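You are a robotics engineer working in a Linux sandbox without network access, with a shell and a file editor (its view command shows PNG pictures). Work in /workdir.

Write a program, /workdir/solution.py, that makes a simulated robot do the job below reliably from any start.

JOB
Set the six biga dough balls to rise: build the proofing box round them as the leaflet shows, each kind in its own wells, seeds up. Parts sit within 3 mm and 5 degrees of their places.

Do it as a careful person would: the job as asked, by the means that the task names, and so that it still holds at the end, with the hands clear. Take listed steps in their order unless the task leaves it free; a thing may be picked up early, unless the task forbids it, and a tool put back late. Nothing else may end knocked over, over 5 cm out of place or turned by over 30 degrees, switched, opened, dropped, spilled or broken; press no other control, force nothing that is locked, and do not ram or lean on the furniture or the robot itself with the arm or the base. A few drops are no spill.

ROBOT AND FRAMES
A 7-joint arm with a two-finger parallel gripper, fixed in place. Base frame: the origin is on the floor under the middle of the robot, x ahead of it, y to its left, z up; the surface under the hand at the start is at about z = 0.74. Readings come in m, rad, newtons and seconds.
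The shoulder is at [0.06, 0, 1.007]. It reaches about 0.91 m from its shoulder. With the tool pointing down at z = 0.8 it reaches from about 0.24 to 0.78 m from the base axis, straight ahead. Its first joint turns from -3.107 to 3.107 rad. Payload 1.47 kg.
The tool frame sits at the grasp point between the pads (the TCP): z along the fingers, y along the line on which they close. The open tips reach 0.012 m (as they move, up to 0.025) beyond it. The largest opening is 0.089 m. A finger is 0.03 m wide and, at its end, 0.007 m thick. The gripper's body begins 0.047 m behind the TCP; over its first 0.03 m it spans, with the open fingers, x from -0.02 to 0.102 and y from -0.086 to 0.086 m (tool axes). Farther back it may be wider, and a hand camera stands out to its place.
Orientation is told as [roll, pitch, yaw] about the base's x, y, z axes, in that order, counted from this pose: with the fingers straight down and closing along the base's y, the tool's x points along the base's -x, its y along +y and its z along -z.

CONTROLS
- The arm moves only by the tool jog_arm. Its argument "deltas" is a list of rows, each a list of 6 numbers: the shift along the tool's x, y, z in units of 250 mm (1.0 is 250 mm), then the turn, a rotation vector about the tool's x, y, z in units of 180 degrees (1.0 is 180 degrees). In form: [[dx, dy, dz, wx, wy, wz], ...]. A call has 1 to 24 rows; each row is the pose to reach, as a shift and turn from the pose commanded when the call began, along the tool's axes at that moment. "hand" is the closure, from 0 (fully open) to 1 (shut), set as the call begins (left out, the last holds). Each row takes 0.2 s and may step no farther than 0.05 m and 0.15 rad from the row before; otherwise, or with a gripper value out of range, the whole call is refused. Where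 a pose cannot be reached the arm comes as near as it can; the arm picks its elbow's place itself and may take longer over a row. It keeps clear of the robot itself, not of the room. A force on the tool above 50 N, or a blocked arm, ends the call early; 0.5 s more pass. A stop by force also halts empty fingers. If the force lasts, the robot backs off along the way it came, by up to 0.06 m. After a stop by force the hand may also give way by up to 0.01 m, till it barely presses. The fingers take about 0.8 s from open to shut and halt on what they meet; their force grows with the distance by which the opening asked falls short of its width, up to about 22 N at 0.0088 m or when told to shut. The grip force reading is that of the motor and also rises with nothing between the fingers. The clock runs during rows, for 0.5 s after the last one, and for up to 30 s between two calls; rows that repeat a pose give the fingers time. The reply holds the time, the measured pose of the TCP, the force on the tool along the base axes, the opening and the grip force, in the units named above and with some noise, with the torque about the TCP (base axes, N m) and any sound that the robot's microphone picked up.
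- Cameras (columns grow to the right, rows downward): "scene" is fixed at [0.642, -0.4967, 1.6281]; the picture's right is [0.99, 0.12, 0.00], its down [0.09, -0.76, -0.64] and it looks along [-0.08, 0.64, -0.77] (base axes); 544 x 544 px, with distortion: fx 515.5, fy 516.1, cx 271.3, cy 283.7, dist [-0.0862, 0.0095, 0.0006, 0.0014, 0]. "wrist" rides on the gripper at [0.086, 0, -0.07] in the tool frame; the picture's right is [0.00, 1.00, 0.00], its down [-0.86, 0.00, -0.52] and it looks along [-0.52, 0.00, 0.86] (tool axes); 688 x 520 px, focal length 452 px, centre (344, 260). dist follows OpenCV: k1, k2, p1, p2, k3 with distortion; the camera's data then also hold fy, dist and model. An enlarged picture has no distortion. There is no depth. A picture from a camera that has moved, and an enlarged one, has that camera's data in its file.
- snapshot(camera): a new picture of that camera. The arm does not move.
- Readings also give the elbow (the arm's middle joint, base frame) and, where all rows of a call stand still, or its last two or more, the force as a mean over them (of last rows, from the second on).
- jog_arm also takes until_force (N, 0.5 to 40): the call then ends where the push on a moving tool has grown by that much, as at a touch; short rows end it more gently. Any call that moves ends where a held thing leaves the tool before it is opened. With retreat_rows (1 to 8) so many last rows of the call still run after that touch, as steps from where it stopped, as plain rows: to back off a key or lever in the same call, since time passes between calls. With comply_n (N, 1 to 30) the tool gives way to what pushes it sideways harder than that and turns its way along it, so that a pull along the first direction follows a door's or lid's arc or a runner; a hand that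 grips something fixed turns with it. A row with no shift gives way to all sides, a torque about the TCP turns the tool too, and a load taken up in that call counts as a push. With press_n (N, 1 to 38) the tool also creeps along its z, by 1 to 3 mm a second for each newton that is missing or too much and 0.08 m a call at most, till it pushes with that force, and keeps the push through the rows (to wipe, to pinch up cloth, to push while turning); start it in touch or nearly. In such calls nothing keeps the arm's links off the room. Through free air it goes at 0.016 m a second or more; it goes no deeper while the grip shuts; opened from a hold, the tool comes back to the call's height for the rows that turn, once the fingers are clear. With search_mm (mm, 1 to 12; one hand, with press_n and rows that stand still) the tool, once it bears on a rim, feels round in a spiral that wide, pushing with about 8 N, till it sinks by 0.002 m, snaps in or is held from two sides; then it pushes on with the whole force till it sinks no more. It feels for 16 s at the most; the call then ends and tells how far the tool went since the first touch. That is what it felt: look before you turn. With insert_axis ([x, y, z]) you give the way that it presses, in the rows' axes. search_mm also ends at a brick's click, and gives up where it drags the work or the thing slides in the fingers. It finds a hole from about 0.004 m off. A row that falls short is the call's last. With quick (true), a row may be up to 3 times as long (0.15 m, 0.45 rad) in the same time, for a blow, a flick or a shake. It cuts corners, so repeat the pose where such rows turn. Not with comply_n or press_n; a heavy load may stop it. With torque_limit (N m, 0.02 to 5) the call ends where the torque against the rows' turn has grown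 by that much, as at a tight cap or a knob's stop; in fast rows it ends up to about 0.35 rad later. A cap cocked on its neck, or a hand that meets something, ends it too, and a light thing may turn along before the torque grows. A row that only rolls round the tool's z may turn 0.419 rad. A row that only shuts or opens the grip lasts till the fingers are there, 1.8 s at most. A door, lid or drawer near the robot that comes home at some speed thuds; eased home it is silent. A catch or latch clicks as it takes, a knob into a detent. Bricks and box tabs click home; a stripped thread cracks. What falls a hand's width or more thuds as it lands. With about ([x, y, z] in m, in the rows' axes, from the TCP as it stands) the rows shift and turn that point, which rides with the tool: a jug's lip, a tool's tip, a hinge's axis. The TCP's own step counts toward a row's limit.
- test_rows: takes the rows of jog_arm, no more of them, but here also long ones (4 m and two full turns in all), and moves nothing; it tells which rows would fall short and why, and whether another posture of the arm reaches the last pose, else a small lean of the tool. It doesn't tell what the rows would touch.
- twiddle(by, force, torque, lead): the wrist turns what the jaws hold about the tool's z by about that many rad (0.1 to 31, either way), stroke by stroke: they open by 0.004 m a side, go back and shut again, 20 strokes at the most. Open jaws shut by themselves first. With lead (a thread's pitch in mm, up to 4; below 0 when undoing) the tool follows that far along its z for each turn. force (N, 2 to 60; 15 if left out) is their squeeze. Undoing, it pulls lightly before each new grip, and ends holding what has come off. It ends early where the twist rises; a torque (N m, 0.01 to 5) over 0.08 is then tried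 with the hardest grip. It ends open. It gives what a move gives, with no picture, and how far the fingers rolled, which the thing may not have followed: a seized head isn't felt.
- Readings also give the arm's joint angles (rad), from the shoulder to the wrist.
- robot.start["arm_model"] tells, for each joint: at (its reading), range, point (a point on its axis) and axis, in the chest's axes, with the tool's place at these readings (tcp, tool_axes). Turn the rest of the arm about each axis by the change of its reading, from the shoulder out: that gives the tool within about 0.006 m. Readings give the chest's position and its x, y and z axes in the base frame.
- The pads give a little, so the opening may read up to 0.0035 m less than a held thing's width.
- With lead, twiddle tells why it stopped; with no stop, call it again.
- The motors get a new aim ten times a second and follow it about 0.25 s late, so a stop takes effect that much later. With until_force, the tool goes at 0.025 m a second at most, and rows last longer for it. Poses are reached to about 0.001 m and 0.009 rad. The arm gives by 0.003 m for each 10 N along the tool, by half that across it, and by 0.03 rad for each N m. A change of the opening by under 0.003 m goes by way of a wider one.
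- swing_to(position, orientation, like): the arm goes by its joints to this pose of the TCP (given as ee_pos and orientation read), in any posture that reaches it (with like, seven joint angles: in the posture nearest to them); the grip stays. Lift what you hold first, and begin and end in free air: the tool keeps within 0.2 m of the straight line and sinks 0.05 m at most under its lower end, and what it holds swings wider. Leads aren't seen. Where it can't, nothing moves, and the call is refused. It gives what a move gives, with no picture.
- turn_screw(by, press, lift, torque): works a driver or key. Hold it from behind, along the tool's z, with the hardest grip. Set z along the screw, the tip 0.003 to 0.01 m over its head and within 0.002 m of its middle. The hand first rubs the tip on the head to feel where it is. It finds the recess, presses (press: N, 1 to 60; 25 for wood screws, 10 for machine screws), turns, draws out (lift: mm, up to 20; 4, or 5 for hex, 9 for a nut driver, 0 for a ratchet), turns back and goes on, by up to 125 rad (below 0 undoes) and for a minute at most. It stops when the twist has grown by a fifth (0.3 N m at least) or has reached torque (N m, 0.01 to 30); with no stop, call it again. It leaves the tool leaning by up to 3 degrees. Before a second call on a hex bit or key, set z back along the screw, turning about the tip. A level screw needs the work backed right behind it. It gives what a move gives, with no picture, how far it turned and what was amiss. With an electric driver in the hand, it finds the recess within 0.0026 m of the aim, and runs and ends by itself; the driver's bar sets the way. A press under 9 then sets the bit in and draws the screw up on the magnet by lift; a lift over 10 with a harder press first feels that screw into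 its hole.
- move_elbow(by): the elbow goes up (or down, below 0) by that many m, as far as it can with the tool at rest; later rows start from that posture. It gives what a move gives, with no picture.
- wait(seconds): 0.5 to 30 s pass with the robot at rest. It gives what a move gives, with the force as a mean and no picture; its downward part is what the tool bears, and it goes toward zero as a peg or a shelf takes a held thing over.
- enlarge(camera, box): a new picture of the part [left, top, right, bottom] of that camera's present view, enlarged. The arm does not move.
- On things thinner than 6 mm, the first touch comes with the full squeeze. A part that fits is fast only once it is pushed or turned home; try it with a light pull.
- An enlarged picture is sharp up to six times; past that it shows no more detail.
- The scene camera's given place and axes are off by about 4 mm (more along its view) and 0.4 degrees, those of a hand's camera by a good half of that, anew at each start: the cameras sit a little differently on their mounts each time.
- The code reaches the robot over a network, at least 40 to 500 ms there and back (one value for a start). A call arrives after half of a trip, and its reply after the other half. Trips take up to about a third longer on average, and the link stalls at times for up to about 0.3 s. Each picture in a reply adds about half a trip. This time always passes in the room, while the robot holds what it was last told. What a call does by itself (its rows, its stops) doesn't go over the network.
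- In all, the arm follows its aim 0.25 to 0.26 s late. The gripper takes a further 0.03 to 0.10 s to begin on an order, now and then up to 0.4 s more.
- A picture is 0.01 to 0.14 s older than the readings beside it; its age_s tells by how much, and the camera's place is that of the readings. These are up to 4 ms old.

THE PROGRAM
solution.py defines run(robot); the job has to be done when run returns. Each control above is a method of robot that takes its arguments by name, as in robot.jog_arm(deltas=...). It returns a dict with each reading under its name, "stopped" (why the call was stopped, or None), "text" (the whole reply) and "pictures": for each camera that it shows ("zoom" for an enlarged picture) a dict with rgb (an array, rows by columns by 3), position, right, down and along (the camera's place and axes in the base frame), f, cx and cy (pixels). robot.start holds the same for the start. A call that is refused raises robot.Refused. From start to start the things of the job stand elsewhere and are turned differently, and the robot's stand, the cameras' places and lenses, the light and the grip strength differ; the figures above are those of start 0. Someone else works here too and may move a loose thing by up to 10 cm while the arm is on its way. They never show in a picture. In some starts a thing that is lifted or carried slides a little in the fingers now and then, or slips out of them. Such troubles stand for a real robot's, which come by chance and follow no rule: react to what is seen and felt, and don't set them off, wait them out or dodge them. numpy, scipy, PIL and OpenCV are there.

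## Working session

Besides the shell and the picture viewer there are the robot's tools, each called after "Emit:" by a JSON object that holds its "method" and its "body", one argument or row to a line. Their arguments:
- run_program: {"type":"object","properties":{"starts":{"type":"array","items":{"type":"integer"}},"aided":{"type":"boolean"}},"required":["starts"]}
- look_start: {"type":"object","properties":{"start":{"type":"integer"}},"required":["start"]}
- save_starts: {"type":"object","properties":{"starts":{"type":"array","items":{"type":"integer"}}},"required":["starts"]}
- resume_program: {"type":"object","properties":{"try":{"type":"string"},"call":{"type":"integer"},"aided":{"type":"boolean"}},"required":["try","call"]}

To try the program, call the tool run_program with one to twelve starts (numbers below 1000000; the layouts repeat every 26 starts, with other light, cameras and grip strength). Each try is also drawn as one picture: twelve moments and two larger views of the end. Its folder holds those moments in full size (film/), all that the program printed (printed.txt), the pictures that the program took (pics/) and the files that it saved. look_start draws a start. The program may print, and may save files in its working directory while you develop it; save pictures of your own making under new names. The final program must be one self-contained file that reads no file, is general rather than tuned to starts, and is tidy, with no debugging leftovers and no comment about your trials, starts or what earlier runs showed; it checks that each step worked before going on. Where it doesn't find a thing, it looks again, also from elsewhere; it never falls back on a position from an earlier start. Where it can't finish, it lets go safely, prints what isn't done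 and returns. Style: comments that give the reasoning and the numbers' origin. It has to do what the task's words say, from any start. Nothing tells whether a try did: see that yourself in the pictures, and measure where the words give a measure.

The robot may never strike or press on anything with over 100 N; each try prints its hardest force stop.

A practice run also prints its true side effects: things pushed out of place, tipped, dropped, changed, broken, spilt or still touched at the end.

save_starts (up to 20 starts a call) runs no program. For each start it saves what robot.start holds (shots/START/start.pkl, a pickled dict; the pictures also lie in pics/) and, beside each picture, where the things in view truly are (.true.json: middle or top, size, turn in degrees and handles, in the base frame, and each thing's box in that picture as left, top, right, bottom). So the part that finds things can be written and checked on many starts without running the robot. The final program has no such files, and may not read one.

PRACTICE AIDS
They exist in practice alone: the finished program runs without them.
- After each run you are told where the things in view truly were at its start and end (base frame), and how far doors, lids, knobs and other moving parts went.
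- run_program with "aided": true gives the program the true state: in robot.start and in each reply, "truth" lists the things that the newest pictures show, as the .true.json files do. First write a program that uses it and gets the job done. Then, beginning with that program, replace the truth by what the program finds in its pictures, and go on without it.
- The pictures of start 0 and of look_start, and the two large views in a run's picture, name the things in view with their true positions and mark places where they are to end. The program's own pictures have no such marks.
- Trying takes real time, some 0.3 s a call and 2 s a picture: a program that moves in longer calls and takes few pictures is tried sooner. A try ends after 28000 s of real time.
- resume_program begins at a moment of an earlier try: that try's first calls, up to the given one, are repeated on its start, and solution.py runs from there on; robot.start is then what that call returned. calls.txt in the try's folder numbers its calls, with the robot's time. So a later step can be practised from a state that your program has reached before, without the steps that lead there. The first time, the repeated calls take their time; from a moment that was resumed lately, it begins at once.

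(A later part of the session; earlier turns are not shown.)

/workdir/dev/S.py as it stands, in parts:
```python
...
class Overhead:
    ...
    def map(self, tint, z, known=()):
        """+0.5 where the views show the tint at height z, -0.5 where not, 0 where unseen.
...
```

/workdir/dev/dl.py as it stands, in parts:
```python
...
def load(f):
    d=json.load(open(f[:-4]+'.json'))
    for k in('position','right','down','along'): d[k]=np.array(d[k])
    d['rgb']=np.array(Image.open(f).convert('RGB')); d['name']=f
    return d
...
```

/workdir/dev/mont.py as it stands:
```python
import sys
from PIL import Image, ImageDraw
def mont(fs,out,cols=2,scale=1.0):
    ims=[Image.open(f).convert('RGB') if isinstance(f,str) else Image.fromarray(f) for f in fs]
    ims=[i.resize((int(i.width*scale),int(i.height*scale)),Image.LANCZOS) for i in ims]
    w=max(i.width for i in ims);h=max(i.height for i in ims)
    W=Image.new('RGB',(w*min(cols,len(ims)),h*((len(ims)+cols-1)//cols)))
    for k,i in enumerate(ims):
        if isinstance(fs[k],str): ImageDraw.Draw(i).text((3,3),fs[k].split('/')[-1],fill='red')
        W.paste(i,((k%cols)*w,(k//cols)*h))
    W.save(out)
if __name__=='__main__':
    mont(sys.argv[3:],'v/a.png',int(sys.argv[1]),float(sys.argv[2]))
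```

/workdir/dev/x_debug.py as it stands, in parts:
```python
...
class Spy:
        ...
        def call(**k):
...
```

Emit:
{"method": "run_program", "body": {
  "starts": [260,261,262,263,264,265,266,267,268,269,270,271]
}}

```text
start 260: the program ran to its end; ended at 1133 s after 638 calls; force stops 0; side effects: none; picture: runs/040_start260/film.png
truly, at the start (base frame, m): proofing box base middle [0.426, 0.299, 0.799], turned -45.0 degrees; terracotta warming tile middle [0.277, 0.217, 0.748], turned 157.0 degrees; roll pan middle [0.682, 0.154, 0.752], turned -42.0 degrees; wooden rail middle [0.472, 0.438, 0.75], turned 139.0 degrees; wooden rail middle [0.58, 0.394, 0.75], turned -44.0 degrees; floured dough ball middle [0.426, 0.054, 0.77], turned -169.0 degrees; floured dough ball middle [0.636, -0.137, 0.758], turned 97.0 degrees; poppy seed dough ball middle [0.824, 0.194, 0.758], turned 147.0 degrees; poppy seed dough ball middle [0.535, 0.11, 0.77], turned -45.0 degrees; flax seed dough ball middle [0.561, -0.038, 0.77], turned -15.0 degrees; flax seed dough ball middle [0.725, 0.286, 0.758], turned 23.0 degrees; short side pane middle [0.245, 0.573, 0.797], turned -50.0 degrees; short side pane middle [0.276, 0.599, 0.797], turned -50.0 degrees; long side pane middle [0.307, 0.624, 0.797], turned -50.0 degrees; long side pane middle [0.338, 0.65, 0.797], turned -50.0 degrees; proofing box lid middle [0.164, 0.449, 0.759], turned -44.0 degrees
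truly, at the end (base frame, m): proofing box base middle [0.427, 0.299, 0.799], turned -45.0 degrees; roll pan middle [0.427, 0.3, 0.792], turned -45.0 degrees; floured dough ball middle [0.403, 0.276, 0.802], turned -139.0 degrees; floured dough ball middle [0.45, 0.322, 0.802], turned -172.0 degrees; poppy seed dough ball middle [0.497, 0.277, 0.802], turned 147.0 degrees; poppy seed dough ball middle [0.359, 0.321, 0.802], turned -135.0 degrees; flax seed dough ball middle [0.405, 0.369, 0.802], turned 51.0 degrees; flax seed dough ball middle [0.448, 0.231, 0.802], turned -68.0 degrees; short side pane middle [0.507, 0.217, 0.809], turned 45.0 degrees; short side pane middle [0.346, 0.382, 0.809], turned -135.0 degrees; long side pane middle [0.366, 0.239, 0.809], turned -45.0 degrees; long side pane middle [0.487, 0.359, 0.809], turned -45.0 degrees; proofing box lid middle [0.427, 0.302, 0.868], turned 135.0 degrees; dial thermometer middle [0.426, 0.302, 0.865], turned 41.0 degrees; leaflet middle [0.72, 0.504, 0.873], turned -45.0 degrees; floured board middle [0.563, 0.025, 0.746], turned -45.0 degrees
Trying again: the flax seed dough ball is not where it was.
Trying again: the dial thermometer lies 4.2 mm off.
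Trying again: the dial thermometer lies 6.4 mm off.
Trying again: the dial thermometer lies 7.1 mm off.
The proofing box is built round the six dough balls.

start 261: the program ran to its end; ended at 1070 s after 522 calls; force stops 0; side effects: none; picture: runs/040_start261/film.png
truly, at the start (base frame, m): proofing box base middle [0.474, -0.043, 0.799], turned -91.0 degrees; terracotta warming tile middle [0.324, 0.026, 0.748], turned -92.0 degrees; roll pan middle [0.645, -0.338, 0.752], turned -174.0 degrees; wooden rail middle [0.598, -0.04, 0.75], turned -90.0 degrees; wooden rail middle [0.647, -0.065, 0.75], turned -102.0 degrees; floured dough ball middle [0.298, -0.199, 0.764], turned -179.0 degrees; floured dough ball middle [0.469, -0.519, 0.758], turned 63.0 degrees; poppy seed dough ball middle [0.35, -0.381, 0.77], turned 108.0 degrees; poppy seed dough ball middle [0.369, -0.522, 0.758], turned 32.0 degrees; flax seed dough ball middle [0.433, -0.378, 0.77], turned -47.0 degrees; flax seed dough ball middle [0.291, -0.49, 0.758], turned -76.0 degrees; short side pane middle [0.529, 0.248, 0.797], turned -97.0 degrees; short side pane middle [0.569, 0.244, 0.797], turned -97.0 degrees; long side pane middle [0.608, 0.239, 0.797], turned -97.0 degrees; long side pane middle [0.648, 0.234, 0.797], turned -97.0 degrees; proofing box lid middle [0.39, 0.344, 0.759], turned 91.0 degrees
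truly, at the end (base frame, m): proofing box base middle [0.474, -0.043, 0.799], turned -91.0 degrees; roll pan middle [0.473, -0.042, 0.792], turned -91.0 degrees; floured dough ball middle [0.505, -0.044, 0.802], turned -132.0 degrees; floured dough ball middle [0.439, -0.042, 0.802], turned -132.0 degrees; poppy seed dough ball middle [0.504, -0.107, 0.802], turned -119.0 degrees; poppy seed dough ball middle [0.442, 0.023, 0.802], turned -13.0 degrees; flax seed dough ball middle [0.507, 0.02, 0.802], turned -2.0 degrees; flax seed dough ball middle [0.438, -0.107, 0.802], turned 148.0 degrees; short side pane middle [0.475, 0.071, 0.809], turned -1.0 degrees; short side pane middle [0.472, -0.158, 0.809], turned -1.0 degrees; long side pane middle [0.558, -0.044, 0.809], turned -91.0 degrees; long side pane middle [0.388, -0.043, 0.809], turned -91.0 degrees; proofing box lid middle [0.475, -0.043, 0.868], turned -91.0 degrees; dial thermometer middle [0.476, -0.043, 0.865], turned -69.0 degrees; leaflet middle [0.8, -0.017, 0.873], turned -93.0 degrees; slotted pane stand middle [0.586, 0.241, 0.755], turned -97.0 degrees
The proofing box is built round the six dough balls.

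start 262: the program ran to its end; ended at 962 s after 515 calls; force stops 0; side effects: none; picture: runs/040_start262/film.png
truly, at the start (base frame, m): proofing box base middle [0.463, 0.11, 0.799], turned -90.0 degrees; terracotta warming tile middle [0.315, 0.09, 0.748], turned -97.0 degrees; roll pan middle [0.566, -0.147, 0.752], turned -80.0 degrees; wooden rail middle [0.591, 0.198, 0.75], turned 92.0 degrees; wooden rail middle [0.652, 0.161, 0.75], turned -79.0 degrees; floured dough ball middle [0.419, -0.136, 0.77], turned -12.0 degrees; floured dough ball middle [0.608, -0.389, 0.758], turned -81.0 degrees; poppy seed dough ball middle [0.302, -0.189, 0.77], turned 85.0 degrees; poppy seed dough ball middle [0.409, -0.068, 0.77], turned -93.0 degrees; flax seed dough ball middle [0.451, -0.329, 0.758], turned -130.0 degrees; flax seed dough ball middle [0.423, -0.228, 0.77], turned -155.0 degrees; short side pane middle [0.513, 0.417, 0.797], turned -88.0 degrees; short side pane middle [0.553, 0.418, 0.797], turned -88.0 degrees; long side pane middle [0.593, 0.42, 0.797], turned -88.0 degrees; long side pane middle [0.633, 0.421, 0.797], turned -88.0 degrees; proofing box lid middle [0.377, 0.403, 0.759], turned -89.0 degrees
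truly, at the end (base frame, m): proofing box base middle [0.463, 0.11, 0.799], turned -90.0 degrees; roll pan middle [0.463, 0.11, 0.792], turned -90.0 degrees; floured dough ball middle [0.43, 0.11, 0.802], turned -88.0 degrees; floured dough ball middle [0.497, 0.109, 0.802], turned -96.0 degrees; poppy seed dough ball middle [0.496, 0.046, 0.802], turned 39.0 degrees; poppy seed dough ball middle [0.43, 0.176, 0.802], turned 147.0 degrees; flax seed dough ball middle [0.496, 0.174, 0.802], turned -84.0 degrees; flax seed dough ball middle [0.431, 0.045, 0.802], turned -110.0 degrees; short side pane middle [0.463, -0.005, 0.809], turned 180.0 degrees; short side pane middle [0.463, 0.225, 0.809], turned 0.0 degrees; long side pane middle [0.378, 0.111, 0.809], turned -90.0 degrees; long side pane middle [0.548, 0.11, 0.809], turned -90.0 degrees; proofing box lid middle [0.464, 0.109, 0.868], turned -90.0 degrees; dial thermometer middle [0.464, 0.109, 0.865], turned 72.0 degrees; leaflet middle [0.801, 0.175, 0.873], turned -87.0 degrees
Trying again: the flax seed dough ball is not where it was.
The proofing box is built round the six dough balls.

start 263: the program ran to its end; ended at 1191 s after 589 calls; force stops 0; side effects: none; picture: runs/040_start263/film.png
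truly, at the start (base frame, m): proofing box base middle [0.461, 0.029, 0.799], turned -90.0 degrees; terracotta warming tile middle [0.296, 0.01, 0.748], turned -88.0 degrees; roll pan middle [0.547, -0.226, 0.752], turned 86.0 degrees; wooden rail middle [0.6, 0.018, 0.75], turned 96.0 degrees; wooden rail middle [0.68, 0.088, 0.75], turned -80.0 degrees; floured dough ball middle [0.314, -0.108, 0.758], turned 89.0 degrees; floured dough ball middle [0.617, -0.457, 0.758], turned -153.0 degrees; poppy seed dough ball middle [0.269, -0.276, 0.763], turned -83.0 degrees; poppy seed dough ball middle [0.373, -0.445, 0.758], turned -90.0 degrees; flax seed dough ball middle [0.274, -0.398, 0.764], turned 131.0 degrees; flax seed dough ball middle [0.384, -0.369, 0.77], turned 14.0 degrees; short side pane middle [0.54, 0.294, 0.797], turned -64.0 degrees; short side pane middle [0.576, 0.311, 0.797], turned -64.0 degrees; long side pane middle [0.611, 0.329, 0.797], turned -64.0 degrees; long side pane middle [0.647, 0.347, 0.797], turned -64.0 degrees; proofing box lid middle [0.376, 0.355, 0.759], turned -93.0 degrees
truly, at the end (base frame, m): proofing box base middle [0.461, 0.029, 0.799], turned -90.0 degrees; roll pan middle [0.461, 0.03, 0.792], turned -90.0 degrees; floured dough ball middle [0.428, 0.03, 0.802], turned 90.0 degrees; floured dough ball middle [0.494, 0.029, 0.802], turned -138.0 degrees; poppy seed dough ball middle [0.428, 0.094, 0.802], turned -122.0 degrees; poppy seed dough ball middle [0.494, -0.033, 0.802], turned -30.0 degrees; flax seed dough ball middle [0.494, 0.093, 0.802], turned 0.0 degrees; flax seed dough ball middle [0.43, -0.033, 0.802], turned -120.0 degrees; short side pane middle [0.461, -0.086, 0.809], turned 0.0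 degrees; short side pane middle [0.46, 0.144, 0.809], turned 0.0 degrees; long side pane middle [0.376, 0.029, 0.809], turned -90.0 degrees; long side pane middle [0.546, 0.03, 0.809], turned -89.0 degrees; proofing box lid middle [0.462, 0.028, 0.868], turned -89.0 degrees; dial thermometer middle [0.463, 0.028, 0.865], turned -93.0 degrees; leaflet middle [0.829, 0.013, 0.873], turned -90.0 degrees; floured board middle [0.366, -0.28, 0.746], turned -90.0 degrees
Trying again: the flax seed dough ball lies 4.1 mm off.
Trying again: the proofing box lid is not where it was.
Trying again: the dial thermometer had to be laid down first.
Trying again: a move ended early (stopped in row 8: the held thing left the tool; the commanded pose is now the measured one).
Trying again: the dial thermometer had to be laid down first.
The proofing box is built round the six dough balls.

start 264: the program ran to its end; ended at 1180 s after 605 calls; force stops 0; side effects: none; picture: runs/040_start264/film.png
truly, at the start (base frame, m): proofing box base middle [0.468, 0.332, 0.799], turned -50.0 degrees; terracotta warming tile middle [0.282, 0.287, 0.748], turned 128.0 degrees; roll pan middle [0.708, 0.204, 0.752], turned -41.0 degrees; wooden rail middle [0.593, 0.409, 0.75], turned -46.0 degrees; wooden rail middle [0.588, 0.483, 0.75], turned -48.0 degrees; floured dough ball middle [0.355, 0.182, 0.758], turned 119.0 degrees; floured dough ball middle [0.428, 0.141, 0.758], turned -161.0 degrees; poppy seed dough ball middle [0.749, -0.081, 0.758], turned 175.0 degrees; poppy seed dough ball middle [0.661, 0.056, 0.77], turned -48.0 degrees; flax seed dough ball middle [0.562, 0.042, 0.77], turned 163.0 degrees; flax seed dough ball middle [0.753, 0.34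, 0.758], turned 28.0 degrees; short side pane middle [0.305, 0.654, 0.797], turned -62.0 degrees; long side pane middle [0.34, 0.672, 0.797], turned -62.0 degrees; long side pane middle [0.375, 0.691, 0.797], turned -62.0 degrees; proofing box lid middle [0.176, 0.505, 0.759], turned -40.0 degrees; dial thermometer middle [0.84, -0.004, 0.753], turned 64.0 degrees
truly, at the end (base frame, m): proofing box base middle [0.468, 0.331, 0.799], turned -50.0 degrees; roll pan middle [0.468, 0.33, 0.792], turned -50.0 degrees; floured dough ball middle [0.442, 0.308, 0.802], turned 129.0 degrees; floured dough ball middle [0.493, 0.352, 0.802], turned 162.0 degrees; poppy seed dough ball middle [0.534, 0.302, 0.802], turned 160.0 degrees; poppy seed dough ball middle [0.402, 0.359, 0.802], turned -80.0 degrees; flax seed dough ball middle [0.451, 0.398, 0.802], turned -141.0 degrees; flax seed dough ball middle [0.485, 0.26, 0.802], turned -67.0 degrees; short side pane middle [0.543, 0.243, 0.809], turned 40.0 degrees; short side pane middle [0.394, 0.418, 0.809], turned 40.0 degrees; long side pane middle [0.403, 0.276, 0.809], turned -50.0 degrees; long side pane middle [0.532, 0.385, 0.809], turned -50.0 degrees; proofing box lid middle [0.468, 0.329, 0.868], turned 130.0 degrees; dial thermometer middle [0.467, 0.329, 0.865], turned 49.0 degrees; leaflet middle [0.699, 0.6, 0.873], turned -46.0 degrees
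Trying again: the dial thermometer had to be laid down first.
The proofing box is built round the six dough balls.

start 265: the program ran to its end; ended at 1290 s after 605 calls; force stops 0; side effects: none; picture: runs/040_start265/film.png
truly, at the start (base frame, m): proofing box base middle [0.435, 0.26, 0.799], turned -40.0 degrees; terracotta warming tile middle [0.383, 0.087, 0.748], turned 135.0 degrees; roll pan middle [0.73, 0.164, 0.752], turned -49.0 degrees; wooden rail middle [0.523, 0.378, 0.75], turned 125.0 degrees; wooden rail middle [0.573, 0.409, 0.75], turned -45.0 degrees; floured dough ball middle [0.749, -0.149, 0.758], turned -40.0 degrees; floured dough ball middle [0.732, -0.062, 0.77], turned -70.0 degrees; poppy seed dough ball middle [0.585, -0.068, 0.77], turned -42.0 degrees; poppy seed dough ball middle [0.511, -0.011, 0.77], turned 3.0 degrees; flax seed dough ball middle [0.658, -0.197, 0.758], turned -18.0 degrees; flax seed dough ball middle [0.638, -0.009, 0.77], turned -42.0 degrees; short side pane middle [0.308, 0.497, 0.797], turned -41.0 degrees; short side pane middle [0.334, 0.527, 0.797], turned -41.0 degrees; long side pane middle [0.36, 0.557, 0.797], turned -41.0 degrees; long side pane middle [0.387, 0.588, 0.797], turned -41.0 degrees; proofing box lid middle [0.186, 0.41, 0.759], turned -43.0 degrees
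truly, at the end (base frame, m): proofing box base middle [0.435, 0.26, 0.799], turned -40.0 degrees; roll pan middle [0.436, 0.26, 0.792], turned 140.0 degrees; floured dough ball middle [0.413, 0.235, 0.802], turned -96.0 degrees; floured dough ball middle [0.458, 0.285, 0.802], turned 130.0 degrees; poppy seed dough ball middle [0.366, 0.277, 0.802], turned 128.0 degrees; poppy seed dough ball middle [0.506, 0.245, 0.802], turned -8.0 degrees; flax seed dough ball middle [0.462, 0.195, 0.802], turned 167.0 degrees; flax seed dough ball middle [0.408, 0.328, 0.802], turned -142.0 degrees; short side pane middle [0.523, 0.185, 0.809], turned 50.0 degrees; short side pane middle [0.348, 0.334, 0.809], turned -130.0 degrees; long side pane middle [0.38, 0.195, 0.809], turned -40.0 degrees; long side pane middle [0.49, 0.325, 0.809], turned -40.0 degrees; proofing box lid middle [0.437, 0.26, 0.868], turned -40.0 degrees; dial thermometer middle [0.438, 0.26, 0.865], turned 38.0 degrees; leaflet middle [0.707, 0.482, 0.873], turned -50.0 degrees; slotted pane stand middle [0.347, 0.542, 0.755], turned -41.0 degrees
Trying again: a move ended early (stopped in row 8: the held thing left the tool; the commanded pose is now the measured one).
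Trying again: the floured dough ball is not where it was.
Trying again: the dial thermometer had to be laid down first.
The proofing box is built round the six dough balls.

start 266: the program ran to its end; ended at 1486 s after 678 calls; force stops 0; side effects: none; picture: runs/040_start266/film.png
truly, at the start (base frame, m): proofing box base middle [0.495, 0.262, 0.799], turned -53.0 degrees; terracotta warming tile middle [0.45, 0.074, 0.748], turned -51.0 degrees; roll pan middle [0.722, 0.123, 0.752], turned -41.0 degrees; wooden rail middle [0.655, 0.364, 0.75], turned -44.0 degrees; wooden rail middle [0.594, 0.371, 0.75], turned -45.0 degrees; floured dough ball middle [0.513, -0.019, 0.77], turned 56.0 degrees; floured dough ball middle [0.793, -0.094, 0.758], turned -47.0 degrees; poppy seed dough ball middle [0.63, -0.112, 0.77], turned 26.0 degrees; poppy seed dough ball middle [0.576, 0.064, 0.77], turned -128.0 degrees; flax seed dough ball middle [0.728, -0.188, 0.758], turned 0.0 degrees; flax seed dough ball middle [0.662, -0.017, 0.77], turned -45.0 degrees; short side pane middle [0.352, 0.495, 0.797], turned -29.0 degrees; short side pane middle [0.371, 0.53, 0.797], turned -29.0 degrees; long side pane middle [0.39, 0.565, 0.797], turned -29.0 degrees; long side pane middle [0.41, 0.6, 0.797], turned -29.0 degrees; proofing box lid middle [0.201, 0.394, 0.759], turned -49.0 degrees
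truly, at the end (base frame, m): proofing box base middle [0.496, 0.262, 0.799], turned -53.0 degrees; roll pan middle [0.497, 0.261, 0.792], turned -53.0 degrees; floured dough ball middle [0.523, 0.28, 0.802], turned -25.0 degrees; poppy seed dough ball middle [0.562, 0.231, 0.802], turned -176.0 degrees; flax seed dough ball middle [0.485, 0.333, 0.802], turned 67.0 degrees; short side pane middle [0.564, 0.17, 0.809], turned 37.0 degrees; long side pane middle [0.428, 0.211, 0.809], turned -53.0 degrees; long side pane middle [0.563, 0.314, 0.809], turned -53.0 degrees; proofing box lid middle [0.496, 0.261, 0.868], turned 127.0 degrees
Trying again: there is no way to take the dial thermometer.
Trying again: the dial thermometer had to be laid down first.
Trying again: the proofing box lid is not where it was.
Trying again: the dial thermometer is not where it was.
Trying again: the dial thermometer is not where it was.
Trying again: the dial thermometer is not where it was.
Trying again: there is no way to take the dial thermometer.
Giving up: a dial thermometer is nowhere to be seen.
Not done: dial thermometer.

start 267: the program ran to its end; ended at 1019 s after 475 calls; force stops 0; side effects: none; picture: runs/040_start267/film.png
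truly, at the start (base frame, m): proofing box base middle [0.463, -0.09, 0.799], turned -90.0 degrees; terracotta warming tile middle [0.306, -0.109, 0.748], turned -116.0 degrees; roll pan middle [0.539, -0.367, 0.752], turned -93.0 degrees; wooden rail middle [0.606, -0.035, 0.75], turned -93.0 degrees; wooden rail middle [0.655, -0.115, 0.75], turned -84.0 degrees; floured dough ball middle [0.4, -0.405, 0.77], turned -96.0 degrees; floured dough ball middle [0.683, -0.354, 0.758], turned -38.0 degrees; poppy seed dough ball middle [0.411, -0.289, 0.77], turned -47.0 degrees; poppy seed dough ball middle [0.377, -0.496, 0.77], turned 82.0 degrees; flax seed dough ball middle [0.625, -0.532, 0.758], turned -61.0 degrees; flax seed dough ball middle [0.47, -0.52, 0.758], turned 156.0 degrees; short side pane middle [0.526, 0.2, 0.797], turned -77.0 degrees; short side pane middle [0.565, 0.21, 0.797], turned -77.0 degrees; long side pane middle [0.604, 0.219, 0.797], turned -77.0 degrees; long side pane middle [0.643, 0.228, 0.797], turned -77.0 degrees; proofing box lid middle [0.376, 0.201, 0.759], turned -88.0 degrees
truly, at the end (base frame, m): proofing box base middle [0.463, -0.09, 0.799], turned -90.0 degrees; roll pan middle [0.481, -0.09, 0.815], turned 90.0 degrees; wooden rail middle [0.412, -0.09, 0.771], turned -90.0 degrees; wooden rail middle [0.514, -0.091, 0.77], turned 90.0 degrees; floured dough ball middle [0.501, -0.089, 0.838], turned -92.0 degrees; floured dough ball middle [0.436, -0.09, 0.805], turned -12.0 degrees; poppy seed dough ball middle [0.435, -0.027, 0.806], turned -135.0 degrees; poppy seed dough ball middle [0.5, -0.155, 0.839], turned -143.0 degrees; flax seed dough ball middle [0.437, -0.156, 0.806], turned -125.0 degrees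; flax seed dough ball middle [0.5, -0.025, 0.838], turned -153.0 degrees; short side pane middle [0.526, 0.2, 0.797], turned -77.0 degrees; short side pane middle [0.565, 0.21, 0.797], turned -77.0 degrees; long side pane middle [0.604, 0.219, 0.797], turned -77.0 degrees; long side pane middle [0.643, 0.228, 0.797], turned -77.0 degrees; proofing box lid middle [0.376, 0.201, 0.759], turned -88.0 degrees; dial thermometer middle [0.411, -0.607, 0.753], turned 65.0 degrees
Trying again: the flax seed dough ball is not where it was.
Trying again: the roll pan is not where it was.
Trying again: the roll pan is not where it was.
Trying again: a roll pan is nowhere to be seen.
Giving up: a roll pan is nowhere to be seen.
Not done: flax seed dough ball, long side pane, long side pane, short side pane, short side pane, proofing box lid, dial thermometer.

start 268: the program ran to its end; ended at 1303 s after 624 calls; force stops 0; side effects: none; picture: runs/040_start268/film.png
truly, at the start (base frame, m): proofing box base middle [0.462, 0.264, 0.799], turned -45.0 degrees; terracotta warming tile middle [0.34, 0.181, 0.748], turned -53.0 degrees; roll pan middle [0.723, 0.177, 0.752], turned -43.0 degrees; wooden rail middle [0.546, 0.367, 0.75], turned -42.0 degrees; wooden rail middle [0.58, 0.437, 0.75], turned -59.0 degrees; floured dough ball middle [0.453, 0.079, 0.758], turned -45.0 degrees; floured dough ball middle [0.529, 0.054, 0.77], turned -124.0 degrees; poppy seed dough ball middle [0.583, -0.124, 0.763], turned 62.0 degrees; poppy seed dough ball middle [0.678, -0.176, 0.758], turned 47.0 degrees; flax seed dough ball middle [0.766, -0.125, 0.758], turned 89.0 degrees; flax seed dough ball middle [0.474, -0.022, 0.763], turned 144.0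 degrees; short side pane middle [0.321, 0.557, 0.797], turned -44.0 degrees; short side pane middle [0.348, 0.586, 0.797], turned -44.0 degrees; long side pane middle [0.376, 0.615, 0.797], turned -44.0 degrees; long side pane middle [0.404, 0.643, 0.797], turned -44.0 degrees; proofing box lid middle [0.165, 0.453, 0.759], turned -47.0 degrees
truly, at the end (base frame, m): proofing box base middle [0.462, 0.264, 0.799], turned -45.0 degrees; roll pan middle [0.463, 0.263, 0.792], turned -45.0 degrees; floured dough ball middle [0.44, 0.242, 0.802], turned 151.0 degrees; floured dough ball middle [0.487, 0.286, 0.802], turned -137.0 degrees; poppy seed dough ball middle [0.393, 0.285, 0.802], turned 2.0 degrees; poppy seed dough ball middle [0.532, 0.242, 0.802], turned 107.0 degrees; flax seed dough ball middle [0.441, 0.332, 0.802], turned -91.0 degrees; flax seed dough ball middle [0.485, 0.194, 0.802], turned 176.0 degrees; short side pane middle [0.544, 0.182, 0.809], turned 45.0 degrees; short side pane middle [0.38, 0.346, 0.809], turned -135.0 degrees; long side pane middle [0.403, 0.204, 0.809], turned -45.0 degrees; long side pane middle [0.523, 0.324, 0.809], turned -45.0 degrees; proofing box lid middle [0.462, 0.264, 0.868], turned -45.0 degrees; dial thermometer middle [0.461, 0.264, 0.865], turned -135.0 degrees; leaflet middle [0.708, 0.51, 0.873], turned -45.0 degrees
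Trying again: a move ended early (stopped in row 5: the held thing left the tool; the commanded pose is now the measured one).
Trying again: the floured dough ball is not seen in the hand.
Trying again: the dial thermometer had to be laid down first.
Trying again: the dial thermometer does not go in.
The proofing box is built round the six dough balls.

start 269: the program ran to its end; ended at 1073 s after 529 calls; force stops 0; side effects: none; picture: runs/040_start269/film.png
truly, at the start (base frame, m): proofing box base middle [0.388, 0.35, 0.799], turned -46.0 degrees; terracotta warming tile middle [0.272, 0.256, 0.748], turned -50.0 degrees; roll pan middle [0.64, 0.2, 0.752], turned -45.0 degrees; wooden rail middle [0.496, 0.413, 0.75], turned -46.0 degrees; wooden rail middle [0.491, 0.51, 0.75], turned 138.0 degrees; floured dough ball middle [0.549, -0.042, 0.77], turned 149.0 degrees; floured dough ball middle [0.746, -0.043, 0.758], turned 109.0 degrees; poppy seed dough ball middle [0.494, 0.041, 0.77], turned -43.0 degrees; poppy seed dough ball middle [0.387, 0.139, 0.758], turned 125.0 degrees; flax seed dough ball middle [0.637, -0.013, 0.763], turned 67.0 degrees; flax seed dough ball middle [0.592, 0.071, 0.77], turned -94.0 degrees; short side pane middle [0.242, 0.622, 0.797], turned -54.0 degrees; short side pane middle [0.274, 0.646, 0.797], turned -54.0 degrees; long side pane middle [0.306, 0.67, 0.797], turned -54.0 degrees; long side pane middle [0.338, 0.694, 0.797], turned -54.0 degrees; proofing box lid middle [0.115, 0.529, 0.759], turned 137.0 degrees
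truly, at the end (base frame, m): proofing box base middle [0.388, 0.349, 0.799], turned -46.0 degrees; roll pan middle [0.388, 0.35, 0.792], turned -46.0 degrees; floured dough ball middle [0.365, 0.326, 0.802], turned 163.0 degrees; floured dough ball middle [0.412, 0.372, 0.802], turned 123.0 degrees; poppy seed dough ball middle [0.457, 0.326, 0.802], turned 105.0 degrees; poppy seed dough ball middle [0.32, 0.374, 0.802], turned 168.0 degrees; flax seed dough ball middle [0.368, 0.417, 0.802], turned 171.0 degrees; flax seed dough ball middle [0.409, 0.28, 0.802], turned 144.0 degrees; short side pane middle [0.468, 0.266, 0.809], turned -136.0 degrees; short side pane middle [0.309, 0.432, 0.809], turned 44.0 degrees; long side pane middle [0.327, 0.29, 0.809], turned -47.0 degrees; long side pane middle [0.45, 0.407, 0.809], turned -46.0 degrees; proofing box lid middle [0.39, 0.35, 0.868], turned -46.0 degrees; dial thermometer middle [0.391, 0.35, 0.865], turned 146.0 degrees; leaflet middle [0.644, 0.589, 0.873], turned -47.0 degrees
The proofing box is built round the six dough balls.

start 270: the program ran to its end; ended at 987 s after 520 calls; force stops 0; side effects: none; picture: runs/040_start270/film.png
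truly, at the start (base frame, m): proofing box base middle [0.468, 0.044, 0.799], turned -85.0 degrees; terracotta warming tile middle [0.305, 0.053, 0.748], turned -102.0 degrees; roll pan middle [0.548, -0.265, 0.752], turned -90.0 degrees; wooden rail middle [0.599, 0.015, 0.75], turned -87.0 degrees; wooden rail middle [0.663, -0.01, 0.75], turned 96.0 degrees; floured dough ball middle [0.4, -0.398, 0.758], turned 68.0 degrees; floured dough ball middle [0.671, -0.304, 0.758], turned -145.0 degrees; poppy seed dough ball middle [0.406, -0.284, 0.77], turned -23.0 degrees; poppy seed dough ball middle [0.447, -0.508, 0.758], turned -144.0 degrees; flax seed dough ball middle [0.321, -0.315, 0.77], turned 42.0 degrees; flax seed dough ball middle [0.326, -0.152, 0.77], turned -145.0 degrees; short side pane middle [0.581, 0.295, 0.797], turned -93.0 degrees; long side pane middle [0.621, 0.293, 0.797], turned -93.0 degrees; long side pane middle [0.661, 0.291, 0.797], turned -93.0 degrees; proofing box lid middle [0.402, 0.39, 0.759], turned 89.0 degrees; dial thermometer middle [0.726, -0.437, 0.753], turned 155.0 degrees
truly, at the end (base frame, m): proofing box base middle [0.468, 0.044, 0.799], turned -85.0 degrees; roll pan middle [0.47, 0.043, 0.792], turned 95.0 degrees; floured dough ball middle [0.503, 0.047, 0.802], turned -2.0 degrees; floured dough ball middle [0.436, 0.039, 0.802], turned -155.0 degrees; poppy seed dough ball middle [0.431, 0.106, 0.802], turned -62.0 degrees; poppy seed dough ball middle [0.508, -0.018, 0.802], turned -4.0 degrees; flax seed dough ball middle [0.498, 0.111, 0.802], turned -87.0 degrees; flax seed dough ball middle [0.442, -0.024, 0.802], turned -94.0 degrees; short side pane middle [0.478, -0.071, 0.809], turned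 -175.0 degrees; short side pane middle [0.457, 0.159, 0.809], turned -175.0 degrees; long side pane middle [0.384, 0.037, 0.809], turned 95.0 degrees; long side pane middle [0.553, 0.052, 0.809], turned 95.0 degrees; proofing box lid middle [0.47, 0.045, 0.868], turned 95.0 degrees; dial thermometer middle [0.47, 0.046, 0.865], turned -128.0 degrees; slotted pane stand middle [0.601, 0.294, 0.755], turned -93.0 degrees; leaflet middle [0.82, 0.071, 0.873], turned -86.0 degrees
The proofing box is built round the six dough balls.

start 271: the program ran to its end; ended at 1005 s after 536 calls; force stops 0; side effects: none; picture: runs/040_start271/film.png
truly, at the start (base frame, m): proofing box base middle [0.386, 0.365, 0.799], turned -44.0 degrees; terracotta warming tile middle [0.278, 0.231, 0.748], turned -29.0 degrees; roll pan middle [0.651, 0.238, 0.752], turned -67.0 degrees; wooden rail middle [0.499, 0.423, 0.75], turned -46.0 degrees; wooden rail middle [0.483, 0.527, 0.75], turned -36.0 degrees; floured dough ball middle [0.334, 0.126, 0.758], turned 12.0 degrees; floured dough ball middle [0.612, 0.028, 0.77], turned -50.0 degrees; poppy seed dough ball middle [0.495, 0.127, 0.77], turned -122.0 degrees; poppy seed dough ball middle [0.566, -0.095, 0.76], turned 167.0 degrees; flax seed dough ball middle [0.706, -0.009, 0.758], turned 6.0 degrees; flax seed dough ball middle [0.561, 0.089, 0.77], turned -50.0 degrees; short side pane middle [0.238, 0.608, 0.797], turned -29.0 degrees; short side pane middle [0.258, 0.643, 0.797], turned -29.0 degrees; long side pane middle [0.277, 0.678, 0.797], turned -29.0 degrees; long side pane middle [0.297, 0.713, 0.797], turned -29.0 degrees; proofing box lid middle [0.111, 0.501, 0.759], turned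 -50.0 degrees
truly, at the end (base frame, m): proofing box base middle [0.386, 0.365, 0.799], turned -44.0 degrees; roll pan middle [0.387, 0.365, 0.792], turned 136.0 degrees; floured dough ball middle [0.411, 0.388, 0.802], turned -136.0 degrees; floured dough ball middle [0.364, 0.342, 0.802], turned 116.0 degrees; poppy seed dough ball middle [0.456, 0.345, 0.802], turned 59.0 degrees; poppy seed dough ball middle [0.318, 0.386, 0.802], turned -88.0 degrees; flax seed dough ball middle [0.411, 0.296, 0.802], turned -99.0 degrees; flax seed dough ball middle [0.364, 0.432, 0.802], turned 12.0 degrees; short side pane middle [0.469, 0.285, 0.809], turned -134.0 degrees; short side pane middle [0.302, 0.444, 0.809], turned 46.0 degrees; long side pane middle [0.326, 0.304, 0.809], turned -44.0 degrees; long side pane middle [0.446, 0.426, 0.809], turned -44.0 degrees; proofing box lid middle [0.386, 0.365, 0.868], turned 136.0 degrees; dial thermometer middle [0.386, 0.364, 0.865], turned -91.0 degrees; leaflet middle [0.697, 0.526, 0.873], turned -43.0 degrees; slotted pane stand middle [0.266, 0.657, 0.755], turned -29.0 degrees
Trying again: the poppy seed dough ball lies 3.3 mm off.
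The proofing box is built round the six dough balls.
```

```bash
cd /workdir; ls runs/040_start267 runs/040_start267/film; ls runs/040_start267/pics | wc -l; cat runs/040_start267/printed.txt; sed -n 345,400p runs/040_start267/calls.txt | cut -c1-170; nproc
```

```text
runs/040_start267:
calls.txt
film
film.png
pics
printed.txt
solution.py

runs/040_start267/film:
00_0s.png
01_25s.png
02_110s.png
03_142s.png
04_179s.png
05_226s.png
06_318s.png
07_409s.png
08_515s.png
09_648s.png
10_900s.png
11_1019s.png
332
Trying again: the flax seed dough ball is not where it was.
Trying again: the roll pan is not where it was.
Trying again: the roll pan is not where it was.
Trying again: a roll pan is nowhere to be seen.
Giving up: a roll pan is nowhere to be seen.
Not done: flax seed dough ball, long side pane, long side pane, short side pane, short side pane, proofing box lid, dial thermometer.
345 705.4 s jog_arm
346 706.4 s jog_arm
347 707.4 s jog_arm
348 711.5 s jog_arm
349 712.6 s jog_arm
350 714.2 s jog_arm
351 715.5 s jog_arm
352 716.8 s jog_arm
353 718.9 s swing_to
354 719.0 s snapshot
355 724.2 s swing_to
356 724.3 s snapshot
357 728.3 s swing_to
358 728.5 s snapshot
359 730.9 s jog_arm
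360 734.9 s swing_to
361 735.0 s snapshot
362 737.9 s jog_arm
363 738.0 s snapshot
364 740.9 s jog_arm
365 741.9 s jog_arm
366 742.0 s snapshot
367 744.4 s jog_arm
368 746.0 s jog_arm
369 748.5 s swing_to
370 748.7 s snapshot
371 751.1 s swing_to
372 751.2 s snapshot
373 756.7 s swing_to
374 756.9 s snapshot
375 760.9 s swing_to
376 761.0 s snapshot
377 764.2 s swing_to
378 764.4 s snapshot
379 766.8 s swing_to
380 767.0 s snapshot
381 773.0 s swing_to
382 773.1 s snapshot
383 783.2 s swing_to
384 783.3 s snapshot
385 792.1 s swing_to
386 792.2 s snapshot
387 793.9 s swing_to
388 794.0 s snapshot
389 796.3 s swing_to
390 796.4 s snapshot
391 798.1 s swing_to
392 798.2 s snapshot
393 800.7 s swing_to
394 800.8 s snapshot
395 803.9 s swing_to
396 804.0 s snapshot
397 806.0 s swing_to
398 806.1 s snapshot
399 808.2 s swing_to
400 808.3 s snapshot
2
```

View /workdir/runs/040_start267/film.png

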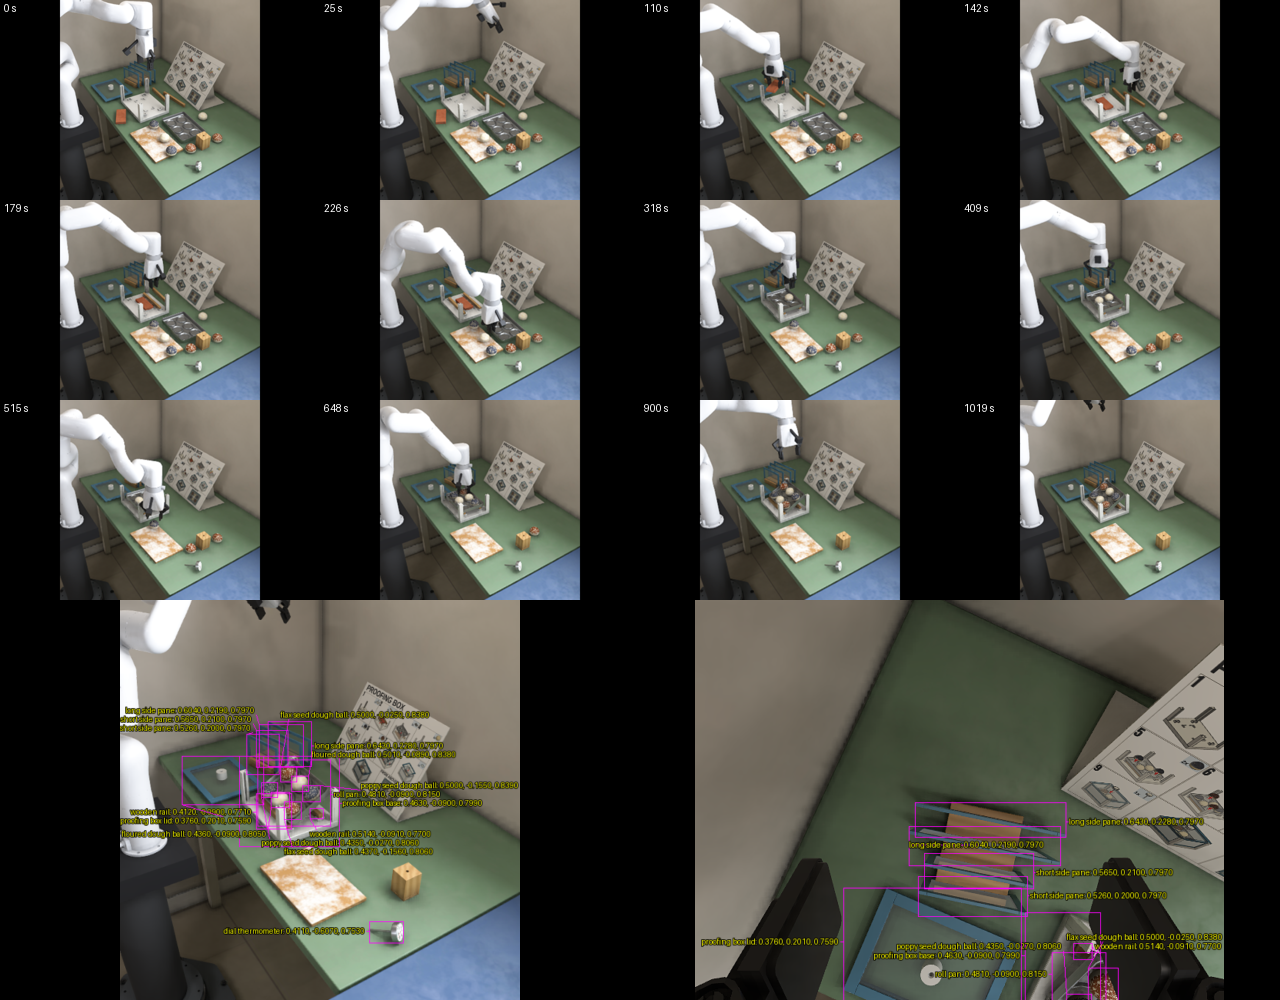

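```bash
cd /workdir; ls runs/040_start267/pics | head -4; cat > dev/pc.py <<'E'
# pc.py RUN cols scale call... : pictures of a clean run by call number
import sys,glob,os,json,numpy as np
from PIL import Image,ImageDraw
from mont import mont
def files(run):
    d=glob.glob('/workdir/runs/'+run+'*')[0]
    calls=[int(l.split()[0]) for l in open(d+'/calls.txt') if 'snapshot' in l]
    fs=sorted(glob.glob(d+'/pics/*.png'),key=lambda f:int(os.path.basename(f).split('_')[0]))[-len(calls):]
    return dict(zip(calls,fs))
if __name__=='__main__':
    F=files(sys.argv[1]); ims=[]
    want=[]
    for a in sys.argv[4:]:
        if '-' in a: lo,hi=map(int,a.split('-')); want+=[n for n in F if lo<=n<=hi]
        else: want.append(int(a))
    for n in want:
        I=Image.open(F[n]).convert('RGB'); j=json.load(open(F[n][:-4]+'.json'))
        ImageDraw.Draw(I).text((3,3),'#%d'%n,fill='red',font_size=24); ims.append(np.array(I)); print(n,np.round(j['position'],3),np.round(j['along'],2))
    mont(ims,'/workdir/v/a.png',int(sys.argv[2]),float(sys.argv[3]))
E
python3 dev/pc.py 040_start267 3 0.65 358-372
```

```text
000_scene.json
000_scene.png
000_wrist.json
000_wrist.png
358 [ 0.518 -0.011  1.057] [-0.19 -0.29 -0.94]
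361 [ 0.538 -0.146  0.971] [-0.    0.52 -0.86]
363 [ 0.537 -0.146  0.924] [-0.    0.52 -0.86]
366 [ 0.538 -0.146  0.885] [ 0.    0.52 -0.86]
370 [ 0.463 -0.09   1.246] [-0.  0. -1.]
372 [0.536 0.044 1.22 ] [-0.16 -0.3  -0.94]
```

View /workdir/v/a.png

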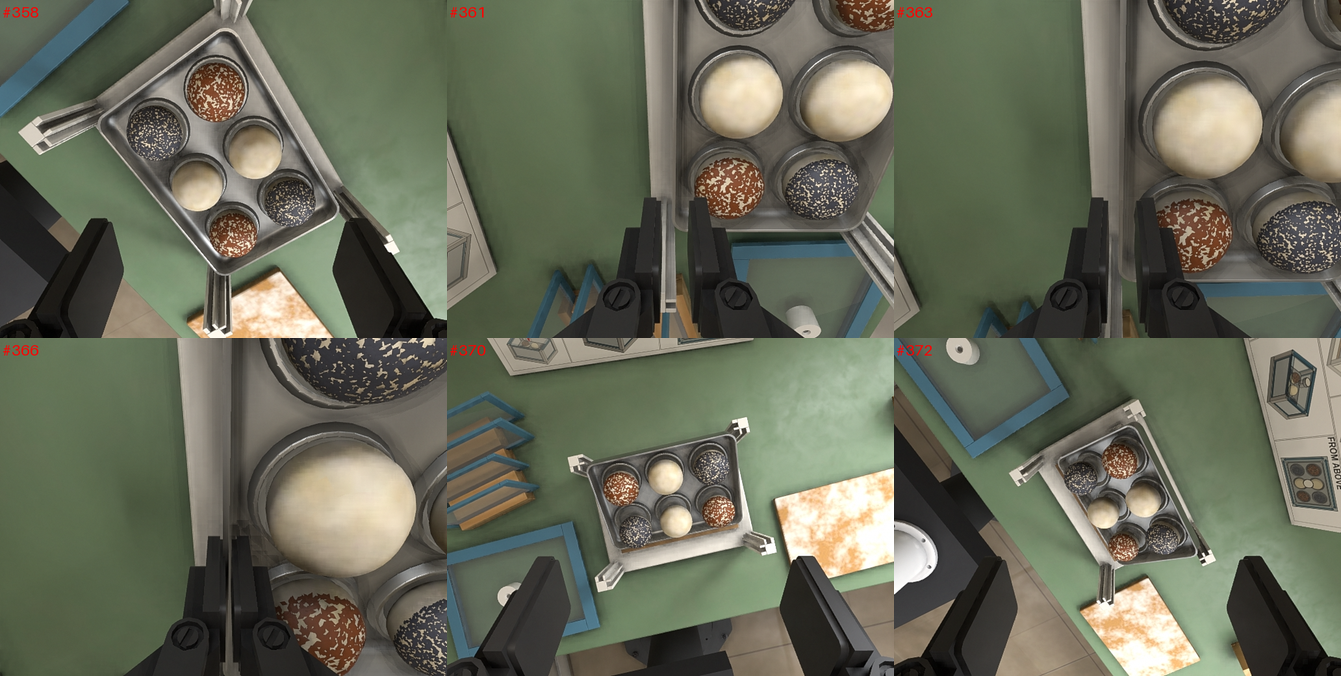

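```bash
cd /workdir; awk '$1>=470{printf "%s:%s ", $1, substr($4,1,2)}' runs/040_start266/calls.txt | fold -w 200; python3 dev/pc.py 040_start266 5 0.42 505-600 > /tmp/o.txt; cat /tmp/o.txt
```

```text
470:jo 471:jo 472:sn 473:jo 474:jo 475:jo 476:jo 477:jo 478:jo 479:jo 480:jo 481:sn 482:jo 483:sw 484:sn 485:sw 486:sn 487:sw 488:sn 489:sw 490:sn 491:sw 492:sn 493:sw 494:sn 495:sw 496:sn 497:sw 498:
sn 499:sw 500:sn 501:sw 502:sn 503:sw 504:sn 505:sw 506:sn 507:sw 508:sn 509:jo 510:sw 511:sn 512:jo 513:sn 514:jo 515:jo 516:jo 517:jo 518:sn 519:sw 520:jo 521:jo 522:jo 523:jo 524:jo 525:jo 526:sw 5
27:sn 528:sw 529:sn 530:jo 531:sw 532:sn 533:jo 534:sn 535:jo 536:jo 537:jo 538:jo 539:sn 540:jo 541:sw 542:sn 543:jo 544:jo 545:sn 546:jo 547:jo 548:jo 549:jo 550:jo 551:jo 552:jo 553:jo 554:jo 555:j
o 556:sn 557:jo 558:jo 559:jo 560:jo 561:jo 562:jo 563:jo 564:jo 565:jo 566:sn 567:jo 568:sw 569:sn 570:sw 571:sn 572:sw 573:sn 574:sw 575:sn 576:jo 577:sw 578:sn 579:jo 580:sw 581:sn 582:sw 583:sn 58
4:jo 585:sw 586:sn 587:jo 588:sn 589:jo 590:sw 591:sn 592:sw 593:sn 594:jo 595:sw 596:sn 597:jo 598:sw 599:sn 600:sw 601:sn 602:sw 603:sn 604:sw 605:sn 606:sw 607:sn 608:sw 609:sn 610:sw 611:sn 612:sw
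 613:sn 614:sw 615:sn 616:sw 617:sn 618:sw 619:sn 620:sw 621:sn 622:sw 623:sn 624:sw 625:sn 626:sw 627:sn 628:sw 629:sn 630:sw 631:sn 632:sw 633:sn 634:sw 635:sn 636:sw 637:sn 638:sw 639:sn 640:sw 641
:sn 642:sw 643:sn 644:sw 645:sn 646:sw 647:sn 648:sw 649:sn 650:sw 651:sn 652:sw 653:sn 654:sw 655:sn 656:sw 657:sn 658:sw 659:sn 660:sw 661:sn 662:sw 663:sn 664:sw 665:sn 666:sw 667:sn 668:sw 669:sn 
670:sw 671:sn 672:sw 673:sn 674:sw 675:sn 676:sw 677:sn 678:jo 506 [4.80e-01 1.00e-03 1.28e+00] [-0.  0. -1.]
508 [0.719 0.002 1.281] [-0. -0. -1.]
511 [0.681 0.099 0.93 ] [ 0.94 -0.2  -0.27]
513 [0.765 0.066 0.806] [ 0.94 -0.19 -0.27]
518 [0.791 0.056 0.952] [ 0.94 -0.19 -0.27]
527 [0.24  0.412 1.092] [-0. -0. -1.]
529 [0.154 0.482 1.073] [ 0.26 -0.22 -0.94]
532 [0.111 0.372 1.041] [ 0.14  0.04 -0.99]
534 [0.204 0.401 0.911] [ 0.12  0.04 -0.99]
539 [0.226 0.407 1.046] [ 0.13  0.04 -0.99]
542 [0.401 0.138 0.937] [ 0.62  0.79 -0.01]
545 [0.412 0.152 0.958] [ 0.63  0.77 -0.14]
556 [0.417 0.16  0.953] [ 0.64  0.76 -0.11]
566 [0.388 0.127 0.942] [ 0.64  0.76 -0.12]
569 [0.569 0.196 1.13 ] [-0.27  0.21 -0.94]
571 [0.479 0.349 1.131] [ 0.05 -0.34 -0.94]
573 [0.494 0.262 1.247] [-0.  0. -1.]
575 [0.454 0.408 1.22 ] [ 0.09 -0.33 -0.94]
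578 [0.563 0.28  1.038] [-0.48 -0.19 -0.86]
581 [0.484 0.255 1.245] [ 0. -0. -1.]
583 [0.446 0.402 1.218] [ 0.09 -0.33 -0.94]
586 [0.579 0.291 1.038] [-0.48 -0.2  -0.85]
588 [0.576 0.29  1.016] [-0.48 -0.2  -0.85]
591 [0.495 0.257 1.192] [ 0.  0. -1.]
593 [0.467 0.364 1.173] [ 0.09 -0.33 -0.94]
596 [0.49  0.251 1.087] [ 0.    0.39 -0.92]
599 [0.49  0.355 1.226] [-0.  0. -1.]
```

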